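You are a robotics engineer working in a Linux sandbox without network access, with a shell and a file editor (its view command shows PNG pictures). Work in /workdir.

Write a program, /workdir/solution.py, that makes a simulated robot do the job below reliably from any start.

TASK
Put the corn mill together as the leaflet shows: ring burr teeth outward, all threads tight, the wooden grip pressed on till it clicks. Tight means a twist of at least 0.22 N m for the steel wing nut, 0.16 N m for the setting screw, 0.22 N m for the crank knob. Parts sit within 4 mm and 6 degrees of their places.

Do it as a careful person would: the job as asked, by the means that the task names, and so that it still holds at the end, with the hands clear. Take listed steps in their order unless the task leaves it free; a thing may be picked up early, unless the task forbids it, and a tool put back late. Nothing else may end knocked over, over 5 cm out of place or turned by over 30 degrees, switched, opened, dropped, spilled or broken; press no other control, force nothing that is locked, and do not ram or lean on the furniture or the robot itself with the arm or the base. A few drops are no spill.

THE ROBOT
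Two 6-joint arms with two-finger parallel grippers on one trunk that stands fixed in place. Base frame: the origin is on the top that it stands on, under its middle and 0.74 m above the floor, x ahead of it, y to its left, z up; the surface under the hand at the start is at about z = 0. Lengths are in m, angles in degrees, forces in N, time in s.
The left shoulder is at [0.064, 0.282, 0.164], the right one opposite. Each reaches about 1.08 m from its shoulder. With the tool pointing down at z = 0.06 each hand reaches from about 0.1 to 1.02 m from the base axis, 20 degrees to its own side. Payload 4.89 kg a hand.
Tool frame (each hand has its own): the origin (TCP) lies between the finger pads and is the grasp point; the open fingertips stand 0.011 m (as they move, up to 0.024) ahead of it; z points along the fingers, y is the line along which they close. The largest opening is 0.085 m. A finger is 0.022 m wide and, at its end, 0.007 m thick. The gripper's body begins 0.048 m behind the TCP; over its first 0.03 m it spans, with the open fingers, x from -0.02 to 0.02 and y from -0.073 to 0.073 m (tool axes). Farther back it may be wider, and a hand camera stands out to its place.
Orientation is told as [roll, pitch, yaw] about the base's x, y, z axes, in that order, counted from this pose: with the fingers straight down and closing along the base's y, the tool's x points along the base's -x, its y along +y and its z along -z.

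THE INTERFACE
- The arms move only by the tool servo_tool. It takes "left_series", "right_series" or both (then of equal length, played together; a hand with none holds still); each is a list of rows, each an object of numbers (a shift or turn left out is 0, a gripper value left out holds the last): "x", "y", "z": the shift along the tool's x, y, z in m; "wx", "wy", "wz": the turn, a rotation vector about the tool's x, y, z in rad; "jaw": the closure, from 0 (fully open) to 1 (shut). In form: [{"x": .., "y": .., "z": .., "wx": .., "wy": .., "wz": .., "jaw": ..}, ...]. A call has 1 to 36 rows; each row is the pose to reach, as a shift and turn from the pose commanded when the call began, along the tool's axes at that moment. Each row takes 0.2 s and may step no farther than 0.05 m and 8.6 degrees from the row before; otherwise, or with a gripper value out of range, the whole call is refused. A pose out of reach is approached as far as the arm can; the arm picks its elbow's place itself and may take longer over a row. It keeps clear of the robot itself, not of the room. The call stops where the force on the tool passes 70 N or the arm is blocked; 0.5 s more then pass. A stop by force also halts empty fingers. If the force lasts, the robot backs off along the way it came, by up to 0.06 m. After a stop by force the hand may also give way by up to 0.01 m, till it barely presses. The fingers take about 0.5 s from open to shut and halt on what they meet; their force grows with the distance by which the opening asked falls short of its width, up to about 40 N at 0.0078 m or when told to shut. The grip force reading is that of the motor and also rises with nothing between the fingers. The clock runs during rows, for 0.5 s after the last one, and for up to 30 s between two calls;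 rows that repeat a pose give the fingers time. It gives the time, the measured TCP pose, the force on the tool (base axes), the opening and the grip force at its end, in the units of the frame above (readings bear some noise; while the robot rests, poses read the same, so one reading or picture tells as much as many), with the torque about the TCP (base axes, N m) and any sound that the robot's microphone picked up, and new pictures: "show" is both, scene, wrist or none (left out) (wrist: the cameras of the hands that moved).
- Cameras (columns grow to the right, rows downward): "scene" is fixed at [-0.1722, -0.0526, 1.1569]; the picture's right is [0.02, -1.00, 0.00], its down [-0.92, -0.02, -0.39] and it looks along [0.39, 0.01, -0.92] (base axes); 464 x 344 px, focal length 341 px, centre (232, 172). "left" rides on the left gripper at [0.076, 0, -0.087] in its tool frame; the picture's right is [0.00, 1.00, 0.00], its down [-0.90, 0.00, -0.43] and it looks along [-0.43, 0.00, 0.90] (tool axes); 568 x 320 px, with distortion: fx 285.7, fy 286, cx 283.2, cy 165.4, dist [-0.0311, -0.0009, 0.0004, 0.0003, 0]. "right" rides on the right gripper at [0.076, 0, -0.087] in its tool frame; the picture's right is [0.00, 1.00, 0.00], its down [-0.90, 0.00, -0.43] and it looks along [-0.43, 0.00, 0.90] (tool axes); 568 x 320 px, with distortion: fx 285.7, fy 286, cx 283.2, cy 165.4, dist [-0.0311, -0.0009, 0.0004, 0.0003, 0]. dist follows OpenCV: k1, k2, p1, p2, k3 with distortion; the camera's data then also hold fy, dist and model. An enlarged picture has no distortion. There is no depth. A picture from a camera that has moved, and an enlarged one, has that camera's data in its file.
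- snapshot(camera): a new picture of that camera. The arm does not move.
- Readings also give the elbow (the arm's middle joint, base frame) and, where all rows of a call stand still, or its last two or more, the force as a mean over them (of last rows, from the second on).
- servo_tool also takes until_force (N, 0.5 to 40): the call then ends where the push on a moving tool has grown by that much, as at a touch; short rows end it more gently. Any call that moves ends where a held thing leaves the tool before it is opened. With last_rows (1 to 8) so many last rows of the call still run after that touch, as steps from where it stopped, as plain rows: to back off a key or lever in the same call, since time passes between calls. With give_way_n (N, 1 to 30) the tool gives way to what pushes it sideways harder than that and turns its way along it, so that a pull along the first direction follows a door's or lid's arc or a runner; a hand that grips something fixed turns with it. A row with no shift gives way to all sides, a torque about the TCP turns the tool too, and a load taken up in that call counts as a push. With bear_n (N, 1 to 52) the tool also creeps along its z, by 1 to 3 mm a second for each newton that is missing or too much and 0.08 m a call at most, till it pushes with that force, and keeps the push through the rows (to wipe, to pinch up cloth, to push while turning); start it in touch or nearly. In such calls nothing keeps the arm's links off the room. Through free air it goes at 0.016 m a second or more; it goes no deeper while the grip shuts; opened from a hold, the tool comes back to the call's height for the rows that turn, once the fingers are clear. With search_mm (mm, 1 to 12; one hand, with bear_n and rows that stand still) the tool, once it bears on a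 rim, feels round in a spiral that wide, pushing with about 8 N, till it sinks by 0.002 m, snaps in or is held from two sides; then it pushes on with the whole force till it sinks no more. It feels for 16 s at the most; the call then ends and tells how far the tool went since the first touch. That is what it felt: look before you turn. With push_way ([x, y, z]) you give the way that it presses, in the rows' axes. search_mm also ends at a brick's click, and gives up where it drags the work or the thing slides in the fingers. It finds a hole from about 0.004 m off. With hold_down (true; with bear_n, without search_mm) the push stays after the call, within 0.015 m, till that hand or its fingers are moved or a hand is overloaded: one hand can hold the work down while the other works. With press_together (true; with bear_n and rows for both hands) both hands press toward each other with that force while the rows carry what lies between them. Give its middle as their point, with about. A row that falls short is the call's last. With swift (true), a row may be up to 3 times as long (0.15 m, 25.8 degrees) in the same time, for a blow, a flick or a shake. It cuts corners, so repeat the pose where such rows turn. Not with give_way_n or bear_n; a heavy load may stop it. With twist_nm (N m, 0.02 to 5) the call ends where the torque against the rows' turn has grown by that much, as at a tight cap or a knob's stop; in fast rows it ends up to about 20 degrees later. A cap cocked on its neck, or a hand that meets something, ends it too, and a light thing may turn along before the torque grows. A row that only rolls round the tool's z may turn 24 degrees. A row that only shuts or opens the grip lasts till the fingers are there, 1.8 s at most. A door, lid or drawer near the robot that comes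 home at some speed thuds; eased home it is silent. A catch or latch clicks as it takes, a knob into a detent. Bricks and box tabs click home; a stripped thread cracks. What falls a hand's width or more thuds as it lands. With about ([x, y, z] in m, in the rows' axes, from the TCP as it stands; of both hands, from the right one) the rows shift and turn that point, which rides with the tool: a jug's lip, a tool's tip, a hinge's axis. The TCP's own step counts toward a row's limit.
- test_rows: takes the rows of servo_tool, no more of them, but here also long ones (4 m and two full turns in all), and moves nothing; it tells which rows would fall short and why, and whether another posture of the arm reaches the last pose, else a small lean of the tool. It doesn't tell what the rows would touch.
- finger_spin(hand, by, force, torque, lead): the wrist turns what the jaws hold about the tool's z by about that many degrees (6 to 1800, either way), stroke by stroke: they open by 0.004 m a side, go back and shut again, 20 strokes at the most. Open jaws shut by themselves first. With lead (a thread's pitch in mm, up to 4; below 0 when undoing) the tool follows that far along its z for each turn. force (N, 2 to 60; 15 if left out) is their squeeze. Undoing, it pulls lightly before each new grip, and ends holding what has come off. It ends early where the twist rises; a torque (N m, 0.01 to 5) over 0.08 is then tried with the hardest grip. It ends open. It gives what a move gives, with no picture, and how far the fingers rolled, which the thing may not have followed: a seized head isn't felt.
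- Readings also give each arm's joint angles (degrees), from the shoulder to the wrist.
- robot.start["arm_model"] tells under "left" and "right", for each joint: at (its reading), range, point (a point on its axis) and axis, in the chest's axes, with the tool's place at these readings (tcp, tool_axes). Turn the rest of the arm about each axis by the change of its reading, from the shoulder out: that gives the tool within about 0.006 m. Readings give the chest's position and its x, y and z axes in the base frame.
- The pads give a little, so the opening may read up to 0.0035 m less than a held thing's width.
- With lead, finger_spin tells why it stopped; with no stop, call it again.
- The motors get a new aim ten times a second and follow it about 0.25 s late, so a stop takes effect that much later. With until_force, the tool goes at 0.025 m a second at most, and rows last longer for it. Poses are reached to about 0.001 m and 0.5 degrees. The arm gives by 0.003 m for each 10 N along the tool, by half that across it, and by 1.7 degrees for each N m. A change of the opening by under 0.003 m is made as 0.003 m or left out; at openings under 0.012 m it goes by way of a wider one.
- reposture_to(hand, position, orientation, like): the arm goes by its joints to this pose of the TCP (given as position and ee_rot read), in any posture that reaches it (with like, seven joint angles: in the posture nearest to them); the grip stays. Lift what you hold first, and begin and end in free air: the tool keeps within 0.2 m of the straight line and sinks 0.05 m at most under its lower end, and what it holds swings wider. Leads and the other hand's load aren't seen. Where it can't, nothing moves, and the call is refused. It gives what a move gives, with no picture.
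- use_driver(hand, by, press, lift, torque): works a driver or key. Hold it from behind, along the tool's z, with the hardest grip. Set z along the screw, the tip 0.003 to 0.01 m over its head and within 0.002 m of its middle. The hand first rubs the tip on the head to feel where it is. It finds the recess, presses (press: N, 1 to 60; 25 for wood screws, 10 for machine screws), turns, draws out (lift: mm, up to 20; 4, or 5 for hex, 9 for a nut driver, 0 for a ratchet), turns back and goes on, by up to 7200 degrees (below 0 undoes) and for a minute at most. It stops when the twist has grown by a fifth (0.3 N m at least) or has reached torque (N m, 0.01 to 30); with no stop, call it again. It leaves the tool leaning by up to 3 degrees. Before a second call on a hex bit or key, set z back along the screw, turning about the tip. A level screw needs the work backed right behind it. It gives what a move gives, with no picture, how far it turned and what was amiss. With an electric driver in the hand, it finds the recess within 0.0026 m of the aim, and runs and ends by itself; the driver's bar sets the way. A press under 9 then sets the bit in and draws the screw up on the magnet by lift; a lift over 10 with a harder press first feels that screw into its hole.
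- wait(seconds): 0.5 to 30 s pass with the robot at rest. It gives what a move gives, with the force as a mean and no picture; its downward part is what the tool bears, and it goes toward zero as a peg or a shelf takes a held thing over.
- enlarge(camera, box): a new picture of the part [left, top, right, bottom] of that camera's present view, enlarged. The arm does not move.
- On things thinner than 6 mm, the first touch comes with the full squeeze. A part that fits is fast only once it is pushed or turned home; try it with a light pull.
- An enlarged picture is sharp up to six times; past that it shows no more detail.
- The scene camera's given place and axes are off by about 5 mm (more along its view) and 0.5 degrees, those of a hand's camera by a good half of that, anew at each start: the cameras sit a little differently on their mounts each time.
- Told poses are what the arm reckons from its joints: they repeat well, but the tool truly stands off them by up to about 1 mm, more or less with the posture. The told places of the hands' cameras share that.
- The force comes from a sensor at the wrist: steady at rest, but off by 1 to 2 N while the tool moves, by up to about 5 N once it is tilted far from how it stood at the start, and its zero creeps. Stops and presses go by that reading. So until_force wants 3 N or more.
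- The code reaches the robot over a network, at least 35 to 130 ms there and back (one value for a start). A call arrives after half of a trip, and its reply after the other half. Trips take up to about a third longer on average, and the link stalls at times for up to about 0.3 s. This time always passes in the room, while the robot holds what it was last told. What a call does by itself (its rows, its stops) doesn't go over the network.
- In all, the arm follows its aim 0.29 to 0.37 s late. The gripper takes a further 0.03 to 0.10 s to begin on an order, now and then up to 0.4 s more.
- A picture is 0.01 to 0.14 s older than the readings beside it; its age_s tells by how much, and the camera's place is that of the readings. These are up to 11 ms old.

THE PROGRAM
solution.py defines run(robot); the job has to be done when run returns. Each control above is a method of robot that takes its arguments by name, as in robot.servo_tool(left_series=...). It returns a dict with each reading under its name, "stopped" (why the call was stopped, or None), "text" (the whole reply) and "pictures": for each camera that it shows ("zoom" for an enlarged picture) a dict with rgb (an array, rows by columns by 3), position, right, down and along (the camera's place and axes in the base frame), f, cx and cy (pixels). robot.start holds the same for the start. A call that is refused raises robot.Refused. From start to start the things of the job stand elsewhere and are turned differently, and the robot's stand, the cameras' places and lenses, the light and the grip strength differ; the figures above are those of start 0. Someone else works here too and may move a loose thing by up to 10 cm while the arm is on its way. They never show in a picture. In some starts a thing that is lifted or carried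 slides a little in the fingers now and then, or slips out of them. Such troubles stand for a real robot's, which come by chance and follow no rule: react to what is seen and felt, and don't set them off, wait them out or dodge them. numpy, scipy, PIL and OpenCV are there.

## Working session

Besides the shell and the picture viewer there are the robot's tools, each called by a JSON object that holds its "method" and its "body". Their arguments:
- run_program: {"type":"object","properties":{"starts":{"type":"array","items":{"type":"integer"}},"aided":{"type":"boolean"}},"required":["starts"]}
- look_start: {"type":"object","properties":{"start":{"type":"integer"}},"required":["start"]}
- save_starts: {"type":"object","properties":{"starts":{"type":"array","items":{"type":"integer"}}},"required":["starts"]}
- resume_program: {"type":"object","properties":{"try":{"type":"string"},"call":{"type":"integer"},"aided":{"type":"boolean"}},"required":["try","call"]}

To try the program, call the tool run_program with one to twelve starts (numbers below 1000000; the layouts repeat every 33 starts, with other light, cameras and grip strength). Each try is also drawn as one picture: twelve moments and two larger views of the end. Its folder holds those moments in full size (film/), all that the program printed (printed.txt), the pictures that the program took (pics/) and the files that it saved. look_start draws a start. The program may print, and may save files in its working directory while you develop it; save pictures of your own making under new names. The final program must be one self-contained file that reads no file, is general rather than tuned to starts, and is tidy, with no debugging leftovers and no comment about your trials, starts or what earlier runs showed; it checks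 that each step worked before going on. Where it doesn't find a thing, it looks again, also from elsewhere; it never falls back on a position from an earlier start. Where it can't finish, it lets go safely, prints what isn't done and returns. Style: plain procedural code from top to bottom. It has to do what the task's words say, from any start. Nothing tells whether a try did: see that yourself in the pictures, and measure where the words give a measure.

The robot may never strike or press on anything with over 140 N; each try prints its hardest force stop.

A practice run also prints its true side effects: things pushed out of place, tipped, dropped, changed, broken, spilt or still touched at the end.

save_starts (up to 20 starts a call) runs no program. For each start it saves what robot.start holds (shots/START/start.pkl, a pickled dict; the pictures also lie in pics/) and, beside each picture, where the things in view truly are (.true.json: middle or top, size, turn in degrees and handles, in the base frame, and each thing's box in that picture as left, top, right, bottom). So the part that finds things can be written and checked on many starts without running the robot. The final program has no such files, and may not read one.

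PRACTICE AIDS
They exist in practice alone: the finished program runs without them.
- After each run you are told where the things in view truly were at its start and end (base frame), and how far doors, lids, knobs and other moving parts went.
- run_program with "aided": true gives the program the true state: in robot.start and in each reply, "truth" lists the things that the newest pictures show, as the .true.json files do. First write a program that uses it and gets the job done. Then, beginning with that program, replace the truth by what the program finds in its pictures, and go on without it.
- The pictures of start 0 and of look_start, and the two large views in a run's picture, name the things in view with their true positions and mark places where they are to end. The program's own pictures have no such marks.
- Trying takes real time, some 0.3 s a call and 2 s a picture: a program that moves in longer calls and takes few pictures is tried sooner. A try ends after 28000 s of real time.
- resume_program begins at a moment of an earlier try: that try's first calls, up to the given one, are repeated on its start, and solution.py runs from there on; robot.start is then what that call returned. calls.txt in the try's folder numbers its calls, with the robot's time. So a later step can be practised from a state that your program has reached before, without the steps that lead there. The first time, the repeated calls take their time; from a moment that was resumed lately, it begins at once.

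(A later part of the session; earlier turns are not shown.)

View /workdir/m0.png

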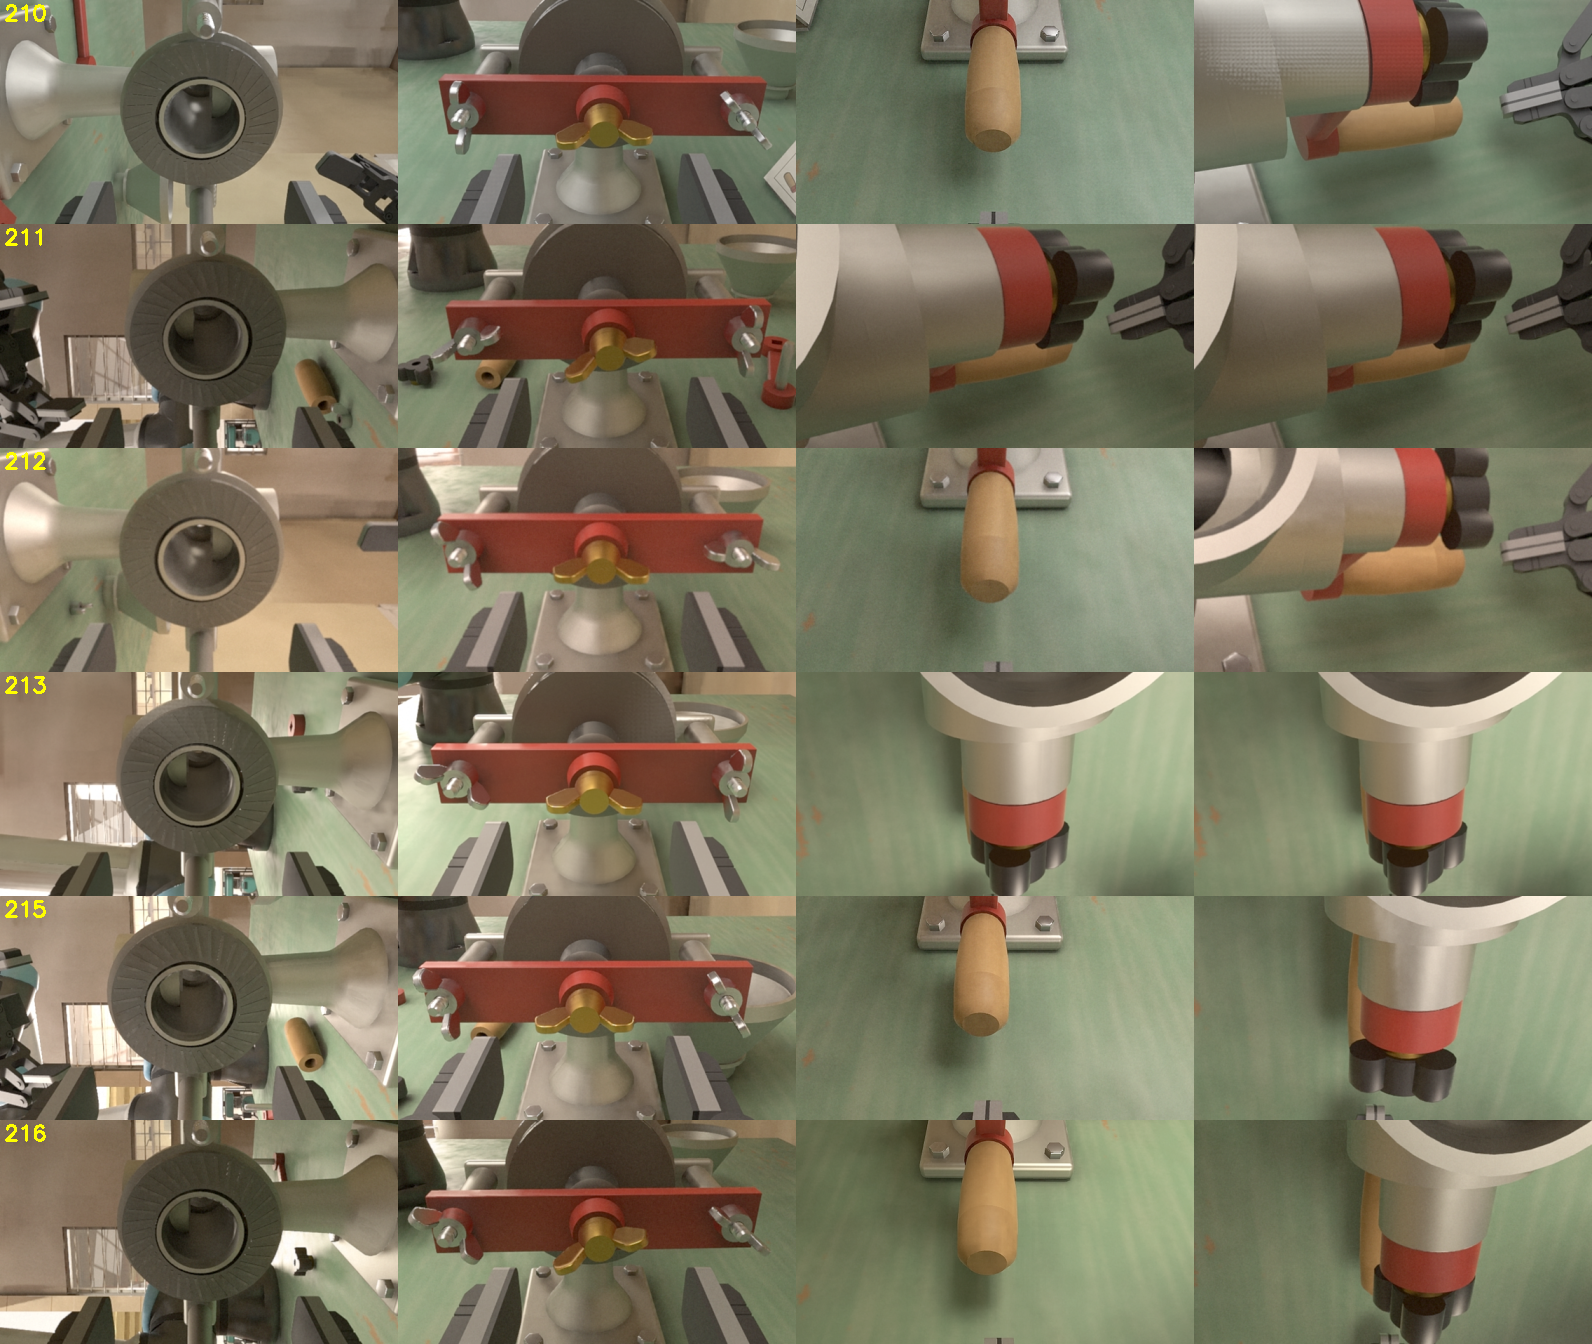

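View /workdir/m1.png

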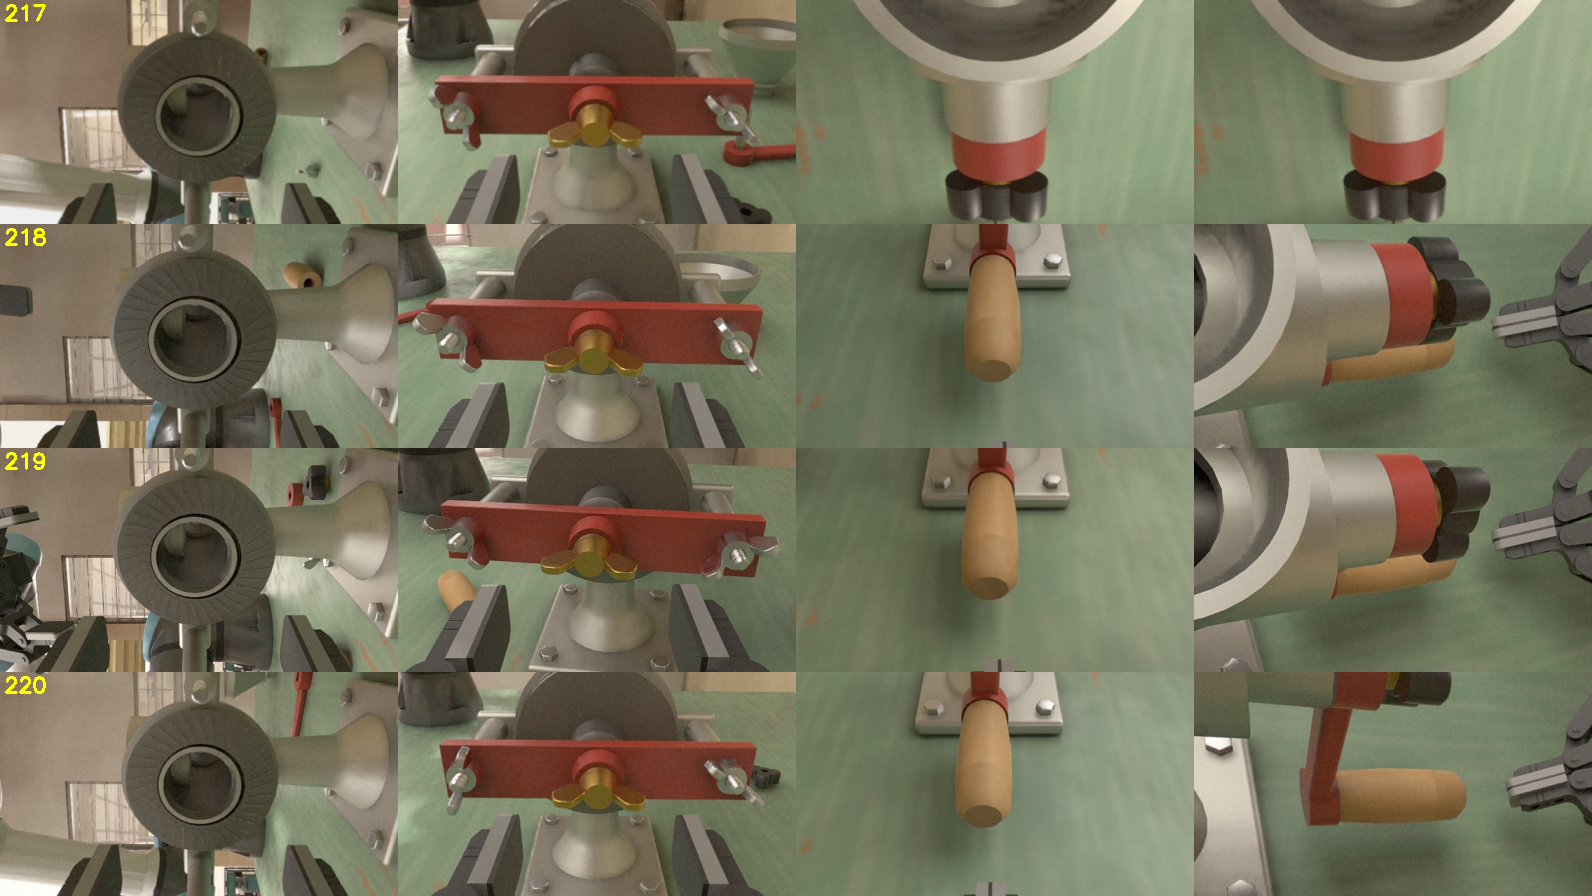

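{"method": "run_program", "body": {"starts": [221,222,223,224,225,226,227,228,229,32,231,247]}}

```text
start 221: the program ran to its end; ended at 2363 s after 1054 calls; force stops 0; side effects: none; picture: runs/050_start221/film.png
truly, at the start (base frame, m): ring burr middle [0.196, -0.174, 0.005], turned 24.0 degrees; mill auger middle [0.391, -0.334, 0.02], turned 4.0 degrees; mill yoke middle [0.552, -0.612, 0.01], turned -132.0 degrees; corn mill crank middle [0.306, 0.062, 0.03], turned -94.0 degrees; corn hopper middle [0.512, 0.207, 0.045], turned 151.0 degrees; steel wing nut middle [0.427, 0.027, 0.009], turned 28.0 degrees; steel wing nut middle [0.2, 0.073, 0.009], turned -56.0 degrees; setting screw middle [0.562, -0.382, 0.009], turned 11.0 degrees; crank knob middle [0.541, -0.115, 0.01], turned -56.0 degrees; crank grip middle [0.188, 0.25, 0.015], turned -40.0 degrees; screw block middle [0.393, -0.51, 0.018], turned -88.0 degrees; leaflet middle [0.712, -0.278, 0.133], turned -82.0 degrees
truly, at the end (base frame, m): ring burr middle [0.358, -0.136, 0.134], turned -178.0 degrees; mill auger middle [0.355, -0.07, 0.134], turned -177.0 degrees; hub burr middle [0.358, -0.158, 0.134], turned -177.0 degrees; mill yoke middle [0.36, -0.19, 0.134], turned 104.0 degrees; corn mill crank middle [0.352, 0.023, 0.087], turned -178.0 degrees; corn hopper middle [0.355, -0.073, 0.214], turned -28.0 degrees; steel wing nut middle [0.422, -0.195, 0.135], turned -178.0 degrees; steel wing nut middle [0.299, -0.2, 0.135], turned 2.0 degrees; setting screw middle [0.36, -0.196, 0.134], turned 2.0 degrees; crank knob middle [0.351, 0.017, 0.131], turned -178.0 degrees; crank grip middle [0.352, 0.043, 0.039], turned 2.0 degrees
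ring, attempt 1: the ring has slipped out of the fingers
yoke, attempt 1: the yoke has slipped out of the fingers
nut 1, attempt 1: the nut 1 has slipped out of the fingers
grip, attempt 1: the grip has slipped out of the fingers

start 222: the program ran to its end; ended at 1944 s after 865 calls; force stops 0; side effects: none; picture: runs/050_start222/film.png
truly, at the start (base frame, m): ring burr middle [0.215, -0.246, 0.005], turned 50.0 degrees; mill auger middle [0.462, -0.221, 0.02], turned 20.0 degrees; hub burr middle [0.215, -0.414, 0.015], turned 118.0 degrees; mill yoke middle [0.259, -0.055, 0.01], turned 174.0 degrees; corn mill crank middle [0.345, 0.257, 0.03], turned -66.0 degrees; corn hopper middle [0.473, 0.27, 0.045], turned -94.0 degrees; steel wing nut middle [0.316, -0.158, 0.009], turned 39.0 degrees; steel wing nut middle [0.513, -0.026, 0.009], turned -88.0 degrees; setting screw middle [0.5, -0.378, 0.009], turned -60.0 degrees; crank knob middle [0.253, 0.101, 0.01], turned -35.0 degrees; crank grip middle [0.141, 0.249, 0.015], turned -154.0 degrees; screw block middle [0.344, -0.393, 0.018], turned -96.0 degrees; leaflet middle [0.683, -0.287, 0.133], turned -91.0 degrees
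truly, at the end (base frame, m): ring burr middle [0.365, -0.018, 0.134], turned 174.0 degrees; mill auger middle [0.372, 0.047, 0.134], turned 174.0 degrees; hub burr middle [0.362, -0.039, 0.134], turned 174.0 degrees; mill yoke middle [0.358, -0.072, 0.134], turned -76.0 degrees; corn mill crank middle [0.383, 0.14, 0.087], turned 174.0 degrees; corn hopper middle [0.371, 0.044, 0.214], turned -71.0 degrees; steel wing nut middle [0.42, -0.086, 0.135], turned -6.0 degrees; setting screw middle [0.357, -0.078, 0.134], turned -6.0 degrees; crank knob middle [0.384, 0.134, 0.132], turned -6.0 degrees; crank grip middle [0.386, 0.16, 0.039], turned -6.0 degrees
nut 1, attempt 1: the nut 1 has slipped out of the fingers

start 223: the program ran to its end; ended at 1800 s after 800 calls; force stops 0; side effects: none; picture: runs/050_start223/film.png
truly, at the start (base frame, m): ring burr middle [0.537, -0.025, 0.005], turned 41.0 degrees; mill auger middle [0.465, -0.33, 0.02], turned 15.0 degrees; hub burr middle [0.224, -0.426, 0.015], turned -10.0 degrees; mill yoke middle [0.231, -0.266, 0.01], turned -87.0 degrees; corn mill crank middle [0.212, 0.316, 0.03], turned 4.0 degrees; corn hopper middle [0.478, 0.164, 0.045], turned 169.0 degrees; steel wing nut middle [0.217, -0.03, 0.009], turned 75.0 degrees; steel wing nut middle [0.116, -0.021, 0.009], turned 107.0 degrees; setting screw middle [0.321, -0.548, 0.009], turned 73.0 degrees; crank knob middle [0.184, 0.098, 0.01], turned -116.0 degrees; crank grip middle [0.541, 0.353, 0.015], turned 94.0 degrees; leaflet middle [0.651, -0.4, 0.133], turned -94.0 degrees; screw block middle [0.348, -0.467, 0.018], turned -94.0 degrees
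truly, at the end (base frame, m): ring burr middle [0.352, -0.091, 0.134], turned -4.0 degrees; mill auger middle [0.356, -0.026, 0.134], turned 177.0 degrees; hub burr middle [0.35, -0.113, 0.134], turned 177.0 degrees; mill yoke middle [0.349, -0.145, 0.134], turned 89.0 degrees; corn mill crank middle [0.362, 0.068, 0.087], turned 176.0 degrees; corn hopper middle [0.355, -0.029, 0.214], turned -120.0 degrees; steel wing nut middle [0.41, -0.157, 0.135], turned -4.0 degrees; steel wing nut middle [0.286, -0.149, 0.135], turned 176.0 degrees; setting screw middle [0.348, -0.151, 0.134], turned -4.0 degrees; crank knob middle [0.364, 0.062, 0.132], turned -4.0 degrees; crank grip middle [0.364, 0.087, 0.039], turned -4.0 degrees

start 224: the program ran to its end; ended at 1861 s after 834 calls; force stops 0; side effects: none; picture: runs/050_start224/film.png
truly, at the start (base frame, m): ring burr middle [0.276, -0.102, 0.005], turned 65.0 degrees; mill auger middle [0.448, -0.148, 0.02], turned 9.0 degrees; hub burr middle [0.228, -0.335, 0.015], turned 38.0 degrees; mill yoke middle [0.377, -0.17, 0.01], turned -2.0 degrees; corn mill crank middle [0.334, 0.463, 0.03], turned -20.0 degrees; corn hopper middle [0.331, 0.286, 0.045], turned -133.0 degrees; steel wing nut middle [0.489, 0.053, 0.009], turned -16.0 degrees; steel wing nut middle [0.214, 0.02, 0.009], turned 128.0 degrees; setting screw middle [0.27, -0.224, 0.009], turned 73.0 degrees; crank knob middle [0.188, 0.1, 0.01], turned 69.0 degrees; crank grip middle [0.505, 0.236, 0.015], turned -75.0 degrees; leaflet middle [0.699, -0.111, 0.133], turned -87.0 degrees; screw block middle [0.377, -0.315, 0.018], turned -92.0 degrees
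truly, at the end (base frame, m): ring burr middle [0.37, 0.061, 0.134], turned 178.0 degrees; mill auger middle [0.373, 0.126, 0.134], turned 178.0 degrees; hub burr middle [0.37, 0.039, 0.134], turned 178.0 degrees; mill yoke middle [0.369, 0.006, 0.134], turned 115.0 degrees; corn mill crank middle [0.376, 0.219, 0.087], turned 178.0 degrees; corn hopper middle [0.372, 0.123, 0.214], turned 141.0 degrees; steel wing nut middle [0.43, -0.004, 0.135], turned -2.0 degrees; steel wing nut middle [0.306, 0.001, 0.135], turned -2.0 degrees; setting screw middle [0.369, 0.0, 0.134], turned -2.0 degrees; crank knob middle [0.373, 0.213, 0.136], turned 178.0 degrees; crank grip middle [0.378, 0.239, 0.039], turned -2.0 degrees
hopper, attempt 1: the hopper is not seen in the fingers
hopper, attempt 2: the hopper has slipped out of the fingers

start 225: the program ran to its end; ended at 2275 s after 988 calls; force stops 0; side effects: none; picture: runs/050_start225/film.png
truly, at the start (base frame, m): ring burr middle [0.314, -0.304, 0.005], turned -16.0 degrees; mill auger middle [0.415, -0.231, 0.02], turned -5.0 degrees; hub burr middle [0.13, -0.283, 0.015], turned 103.0 degrees; mill yoke middle [0.226, -0.113, 0.01], turned -91.0 degrees; corn mill crank middle [0.132, 0.304, 0.03], turned 2.0 degrees; corn hopper middle [0.171, 0.105, 0.045], turned 68.0 degrees; steel wing nut middle [0.475, -0.028, 0.009], turned 76.0 degrees; setting screw middle [0.281, -0.317, 0.018], turned 36.0 degrees; crank knob middle [0.37, 0.17, 0.01], turned 20.0 degrees; crank grip middle [0.455, 0.189, 0.015], turned 128.0 degrees; leaflet middle [0.653, -0.264, 0.133], turned -78.0 degrees
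truly, at the end (base frame, m): ring burr middle [0.364, -0.051, 0.134], turned -4.0 degrees; mill auger middle [0.369, 0.014, 0.134], turned 177.0 degrees; hub burr middle [0.362, -0.072, 0.134], turned 177.0 degrees; mill yoke middle [0.361, -0.105, 0.134], turned 100.0 degrees; corn mill crank middle [0.376, 0.108, 0.088], turned -176.0 degrees; corn hopper middle [0.369, 0.011, 0.214], turned -131.0 degrees; steel wing nut middle [0.298, -0.108, 0.135], turned -4.0 degrees; steel wing nut middle [0.421, -0.117, 0.135], turned -4.0 degrees; setting screw middle [0.361, -0.111, 0.134], turned -4.0 degrees; crank knob middle [0.372, 0.102, 0.134], turned 176.0 degrees; crank grip middle [0.378, 0.127, 0.039], turned -4.0 degrees
ring, attempt 1: the right hand has met something
auger, attempt 1: the right arm falls short of its goal
nut 1, attempt 1: the nut 1 has slipped out of the fingers

start 226: the program ran to its end; ended at 1907 s after 864 calls; force stops 0; side effects: none; picture: runs/050_start226/film.png
truly, at the start (base frame, m): ring burr middle [0.108, -0.28, 0.005], turned -43.0 degrees; mill auger middle [0.493, -0.381, 0.02], turned 10.0 degrees; mill yoke middle [0.336, -0.323, 0.01], turned 34.0 degrees; corn mill crank middle [0.352, 0.038, 0.03], turned -68.0 degrees; corn hopper middle [0.494, -0.01, 0.045], turned 176.0 degrees; crank knob middle [0.502, -0.123, 0.01], turned -167.0 degrees; crank grip middle [0.414, 0.187, 0.015], turned 103.0 degrees; leaflet middle [0.665, -0.435, 0.133], turned -82.0 degrees; screw block middle [0.376, -0.549, 0.018], turned -86.0 degrees
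truly, at the end (base frame, m): ring burr middle [0.332, -0.176, 0.134], turned -176.0 degrees; mill auger middle [0.328, -0.111, 0.134], turned -176.0 degrees; hub burr middle [0.333, -0.198, 0.134], turned 4.0 degrees; mill yoke middle [0.336, -0.231, 0.134], turned 99.0 degrees; corn mill crank middle [0.323, -0.018, 0.087], turned -176.0 degrees; corn hopper middle [0.328, -0.114, 0.214], turned 56.0 degrees; setting screw middle [0.336, -0.237, 0.134], turned 4.0 degrees; crank knob middle [0.325, -0.023, 0.136], turned 4.0 degrees; crank grip middle [0.322, 0.002, 0.039], turned 4.0 degrees

start 227: the program ran to its end; ended at 2264 s after 1035 calls; force stops 0; side effects: none; picture: runs/050_start227/film.png
truly, at the start (base frame, m): ring burr middle [0.311, -0.155, 0.005], turned -18.0 degrees; mill auger middle [0.426, -0.303, 0.02], turned -5.0 degrees; hub burr middle [0.114, -0.103, 0.015], turned -41.0 degrees; mill yoke middle [0.332, -0.321, 0.01], turned -24.0 degrees; corn mill crank middle [0.189, 0.37, 0.03], turned 175.0 degrees; corn hopper middle [0.342, 0.119, 0.045], turned 91.0 degrees; steel wing nut middle [0.175, -0.219, 0.009], turned 113.0 degrees; steel wing nut middle [0.469, -0.034, 0.009], turned -155.0 degrees; setting screw middle [0.354, -0.574, 0.009], turned 54.0 degrees; crank knob middle [0.483, -0.112, 0.01], turned -101.0 degrees; crank grip middle [0.251, 0.276, 0.015], turned -103.0 degrees; leaflet middle [0.64, -0.32, 0.133], turned -93.0 degrees; screw block middle [0.336, -0.46, 0.018], turned -88.0 degrees
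truly, at the end (base frame, m): ring burr middle [0.306, -0.085, 0.134], turned -178.0 degrees; mill auger middle [0.304, -0.02, 0.134], turned -178.0 degrees; hub burr middle [0.307, -0.107, 0.134], turned 2.0 degrees; mill yoke middle [0.307, -0.14, 0.134], turned 28.0 degrees; corn mill crank middle [0.303, 0.074, 0.087], turned -179.0 degrees; corn hopper middle [0.304, -0.023, 0.214], turned 152.0 degrees; steel wing nut middle [0.37, -0.145, 0.135], turned -178.0 degrees; setting screw middle [0.308, -0.145, 0.134], turned 2.0 degrees; crank knob middle [0.304, 0.068, 0.132], turned 2.0 degrees; crank grip middle [0.304, 0.094, 0.039], turned -179.0 degrees
hub, attempt 1: the hub has slipped out of the fingers
nut 2, attempt 1: the nut 2 has slipped out of the fingers
nut 2, attempt 2: the nut 2 has slipped out of the fingers

start 228: the program ran to its end; ended at 1819 s after 780 calls; force stops 0; side effects: none; picture: runs/050_start228/film.png
truly, at the start (base frame, m): ring burr middle [0.145, -0.076, 0.005], turned -51.0 degrees; mill auger middle [0.453, -0.211, 0.02], turned 15.0 degrees; hub burr middle [0.171, -0.284, 0.015], turned -87.0 degrees; mill yoke middle [0.279, -0.125, 0.01], turned -9.0 degrees; corn mill crank middle [0.583, 0.069, 0.03], turned -137.0 degrees; corn hopper middle [0.474, 0.355, 0.045], turned -16.0 degrees; setting screw middle [0.27, -0.321, 0.009], turned -6.0 degrees; crank knob middle [0.216, 0.191, 0.01], turned 63.0 degrees; crank grip middle [0.206, 0.253, 0.015], turned 6.0 degrees; leaflet middle [0.633, -0.229, 0.133], turned -97.0 degrees; screw block middle [0.353, -0.35, 0.018], turned -93.0 degrees
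truly, at the end (base frame, m): ring burr middle [0.354, 0.026, 0.134], turned 177.0 degrees; mill auger middle [0.358, 0.091, 0.134], turned 177.0 degrees; hub burr middle [0.352, 0.005, 0.134], turned -3.0 degrees; mill yoke middle [0.352, -0.028, 0.134], turned 28.0 degrees; corn mill crank middle [0.364, 0.185, 0.087], turned 177.0 degrees; corn hopper middle [0.357, 0.088, 0.214], turned 117.0 degrees; steel wing nut middle [0.289, -0.032, 0.135], turned 177.0 degrees; steel wing nut middle [0.413, -0.039, 0.135], turned 177.0 degrees; setting screw middle [0.352, -0.034, 0.134], turned -3.0 degrees; crank knob middle [0.362, 0.179, 0.131], turned 177.0 degrees; crank grip middle [0.366, 0.205, 0.039], turned -3.0 degrees

start 229: the program ran to its end; ended at 1923 s after 861 calls; force stops 0; side effects: none; picture: runs/050_start229/film.png
truly, at the start (base frame, m): ring burr middle [0.215, -0.353, 0.005], turned 24.0 degrees; mill auger middle [0.444, -0.179, 0.02], turned -7.0 degrees; hub burr middle [0.152, -0.064, 0.015], turned 172.0 degrees; mill yoke middle [0.298, -0.188, 0.01], turned 8.0 degrees; corn mill crank middle [0.496, 0.188, 0.03], turned 33.0 degrees; corn hopper middle [0.455, 0.028, 0.045], turned 91.0 degrees; steel wing nut middle [0.273, 0.264, 0.009], turned -154.0 degrees; steel wing nut middle [0.198, 0.114, 0.009], turned 24.0 degrees; setting screw middle [0.168, -0.174, 0.009], turned -100.0 degrees; crank knob middle [0.359, 0.279, 0.01], turned -23.0 degrees; crank grip middle [0.281, 0.51, 0.015], turned -140.0 degrees
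truly, at the end (base frame, m): ring burr middle [0.321, 0.008, 0.134], turned -177.0 degrees; mill auger middle [0.317, 0.073, 0.134], turned 4.0 degrees; hub burr middle [0.322, -0.014, 0.134], turned 4.0 degrees; mill yoke middle [0.325, -0.046, 0.134], turned 130.0 degrees; corn mill crank middle [0.311, 0.167, 0.088], turned -5.0 degrees; corn hopper middle [0.317, 0.07, 0.214], turned 168.0 degrees; steel wing nut middle [0.263, -0.058, 0.135], turned -177.0 degrees; setting screw middle [0.326, -0.052, 0.134], turned 3.0 degrees; crank knob middle [0.312, 0.161, 0.138], turned 3.0 degrees; crank grip middle [0.309, 0.187, 0.039], turned 3.0 degrees
nut 2, attempt 1: the nut 2 has slipped out of the fingers

start 32: the program ran to its end; ended at 1906 s after 839 calls; force stops 0; side effects: none; picture: runs/050_start32/film.png
truly, at the start (base frame, m): ring burr middle [0.193, -0.092, 0.005], turned 95.0 degrees; mill auger middle [0.469, -0.163, 0.02], turned 6.0 degrees; hub burr middle [0.201, -0.359, 0.015], turned -15.0 degrees; mill yoke middle [0.308, -0.081, 0.01], turned 175.0 degrees; corn mill crank middle [0.27, 0.345, 0.03], turned -24.0 degrees; corn hopper middle [0.51, 0.092, 0.045], turned 10.0 degrees; steel wing nut middle [0.415, 0.265, 0.009], turned -32.0 degrees; setting screw middle [0.014, -0.164, 0.009], turned 169.0 degrees; crank knob middle [0.131, 0.172, 0.01], turned 76.0 degrees; crank grip middle [0.327, 0.184, 0.015], turned -13.0 degrees; leaflet middle [0.678, -0.147, 0.133], turned -95.0 degrees
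truly, at the end (base frame, m): ring burr middle [0.357, 0.034, 0.134], turned -6.0 degrees; mill auger middle [0.364, 0.098, 0.134], turned 174.0 degrees; hub burr middle [0.354, 0.012, 0.134], turned -6.0 degrees; mill yoke middle [0.351, -0.021, 0.134], turned 33.0 degrees; corn mill crank middle [0.376, 0.191, 0.087], turned 174.0 degrees; corn hopper middle [0.363, 0.095, 0.214], turned 110.0 degrees; steel wing nut middle [0.288, -0.021, 0.135], turned -6.0 degrees; steel wing nut middle [0.411, -0.035, 0.135], turned -6.0 degrees; setting screw middle [0.35, -0.027, 0.134], turned -6.0 degrees; crank knob middle [0.376, 0.185, 0.137], turned -6.0 degrees; crank grip middle [0.379, 0.211, 0.039], turned 174.0 degrees

start 231: the program ran to its end; ended at 1985 s after 919 calls; force stops 0; side effects: none; picture: runs/050_start231/film.png
truly, at the start (base frame, m): ring burr middle [0.256, -0.049, 0.005], turned 62.0 degrees; mill auger middle [0.503, -0.059, 0.02], turned -3.0 degrees; hub burr middle [0.09, -0.17, 0.015], turned 20.0 degrees; mill yoke middle [0.395, -0.14, 0.01], turned 33.0 degrees; corn mill crank middle [0.211, 0.255, 0.03], turned 57.0 degrees; corn hopper middle [0.529, 0.355, 0.045], turned 99.0 degrees; setting screw middle [0.376, -0.384, 0.009], turned -38.0 degrees; crank knob middle [0.445, 0.133, 0.01], turned -18.0 degrees; crank grip middle [0.305, 0.485, 0.015], turned 172.0 degrees; leaflet middle [0.689, -0.144, 0.133], turned -86.0 degrees; screw block middle [0.373, -0.296, 0.018], turned -89.0 degrees
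truly, at the end (base frame, m): ring burr middle [0.347, 0.079, 0.134], turned -179.0 degrees; mill auger middle [0.347, 0.145, 0.134], turned -179.0 degrees; hub burr middle [0.347, 0.057, 0.134], turned 1.0 degrees; mill yoke middle [0.349, 0.025, 0.134], turned 101.0 degrees; corn mill crank middle [0.347, 0.238, 0.087], turned -179.0 degrees; corn hopper middle [0.347, 0.14, 0.214], turned -154.0 degrees; setting screw middle [0.349, 0.019, 0.134], turned 1.0 degrees; crank knob middle [0.343, 0.232, 0.136], turned -179.0 degrees; crank grip middle [0.349, 0.258, 0.039], turned 1.0 degrees
ring, attempt 1: the ring has slipped out of the fingers
hub, attempt 1: it found no way there; nothing moved

start 247: the program ran to its end; ended at 2044 s after 929 calls; force stops 0; side effects: none; picture: runs/050_start247/film.png
truly, at the start (base frame, m): ring burr middle [0.144, 0.137, 0.005], turned 144.0 degrees; mill auger middle [0.495, -0.143, 0.02], turned 18.0 degrees; hub burr middle [0.136, -0.257, 0.015], turned -33.0 degrees; mill yoke middle [0.209, -0.105, 0.01], turned 135.0 degrees; corn mill crank middle [0.508, 0.166, 0.03], turned 75.0 degrees; corn hopper middle [0.456, 0.353, 0.045], turned -132.0 degrees; steel wing nut middle [0.192, 0.301, 0.009], turned 8.0 degrees; steel wing nut middle [0.219, 0.033, 0.009], turned -101.0 degrees; setting screw middle [0.453, 0.003, 0.009], turned -16.0 degrees; crank grip middle [0.209, 0.4, 0.015], turned 37.0 degrees; leaflet middle [0.669, -0.174, 0.133], turned -84.0 degrees
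truly, at the end (base frame, m): ring burr middle [0.335, 0.067, 0.134], turned -174.0 degrees; mill auger middle [0.328, 0.133, 0.134], turned 7.0 degrees; hub burr middle [0.338, 0.046, 0.134], turned 7.0 degrees; mill yoke middle [0.342, 0.014, 0.134], turned 86.0 degrees; corn mill crank middle [0.318, 0.226, 0.088], turned -171.0 degrees; corn hopper middle [0.328, 0.13, 0.214], turned -95.0 degrees; steel wing nut middle [0.281, -0.001, 0.135], turned -174.0 degrees; steel wing nut middle [0.404, 0.013, 0.135], turned -174.0 degrees; setting screw middle [0.343, 0.008, 0.134], turned -174.0 degrees; crank knob middle [0.316, 0.22, 0.137], turned -173.0 degrees; crank grip middle [0.317, 0.246, 0.039], turned 6.0 degrees
screw, attempt 1: the screw has slipped out of the fingers
```

```bash
cd /workdir && cd dev && python verify.py 050; cat verify.py
```

```text
"""python verify.py RUNPREFIX [starts]: close-ups of ring, burr end and crank end of clean runs -> m0.png"""
from lib import *
import sys
def ray(v):
    h,w=v['rgb'].shape[:2]; d=unit(np.r_[(np.array([w,h])/2-v['centre'])/v['f'],1]); return v['told'][:3,3],v['told'][:3,:3]@d
def miss(v,p): o,d=ray(v); return length(np.cross(p-o,d))
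rows=[]
for d in sorted(glob.glob(f'/workdir/runs/{sys.argv[1]}_start*')):
    s=d.split('start')[-1]
    if 'Stopped' in open(d+'/printed.txt').read() or (sys.argv[2:] and s not in sys.argv[2:]): continue
    V=pics(os.path.basename(d)); R=[ray(v) for v in V[-2:]]
    A=sum(np.eye(3)-np.outer(e,e) for _,e in R); hop=np.linalg.solve(A,sum((np.eye(3)-np.outer(e,e))@o for o,e in R)); ring=np.r_[hop[0],hop[1]-.063,.134]
    lev=[v for v in V if v['tool'][1,2]>.9 and abs(v['tool'][2,3]-.134)<.06 and v['tool'][1,3]<ring[1]]
    G=[[lev[0]]]
    for v in lev[1:]: G[-1].append(v) if v['id']-G[-1][-1]['id']<17 else G.append([v])
    a=next(g for g in G if len(g)>=3)[-1]; b=[v for v in lev if abs(v['tool'][0,3]-ring[0])<.04][-1]
    c=[v for v in V[-16:] if miss(v,np.r_[hop[0],hop[1]+.117,.039])<.02][-2:]
    T=[cv2.resize(np.clip(255*(v['rgb']/255.)**.75,0,255).astype(np.uint8),(398,224),interpolation=cv2.INTER_AREA) for v in [a,b,*(c*2)[:2]]]
    cv2.putText(T[0],s,(4,20),0,.7,(255,255,0),2); rows.append(np.hstack(T))
for k in range(0,len(rows),6): cv2.imwrite(f'/workdir/m{k//6}.png',np.vstack(rows[k:k+6])[...,::-1])
```

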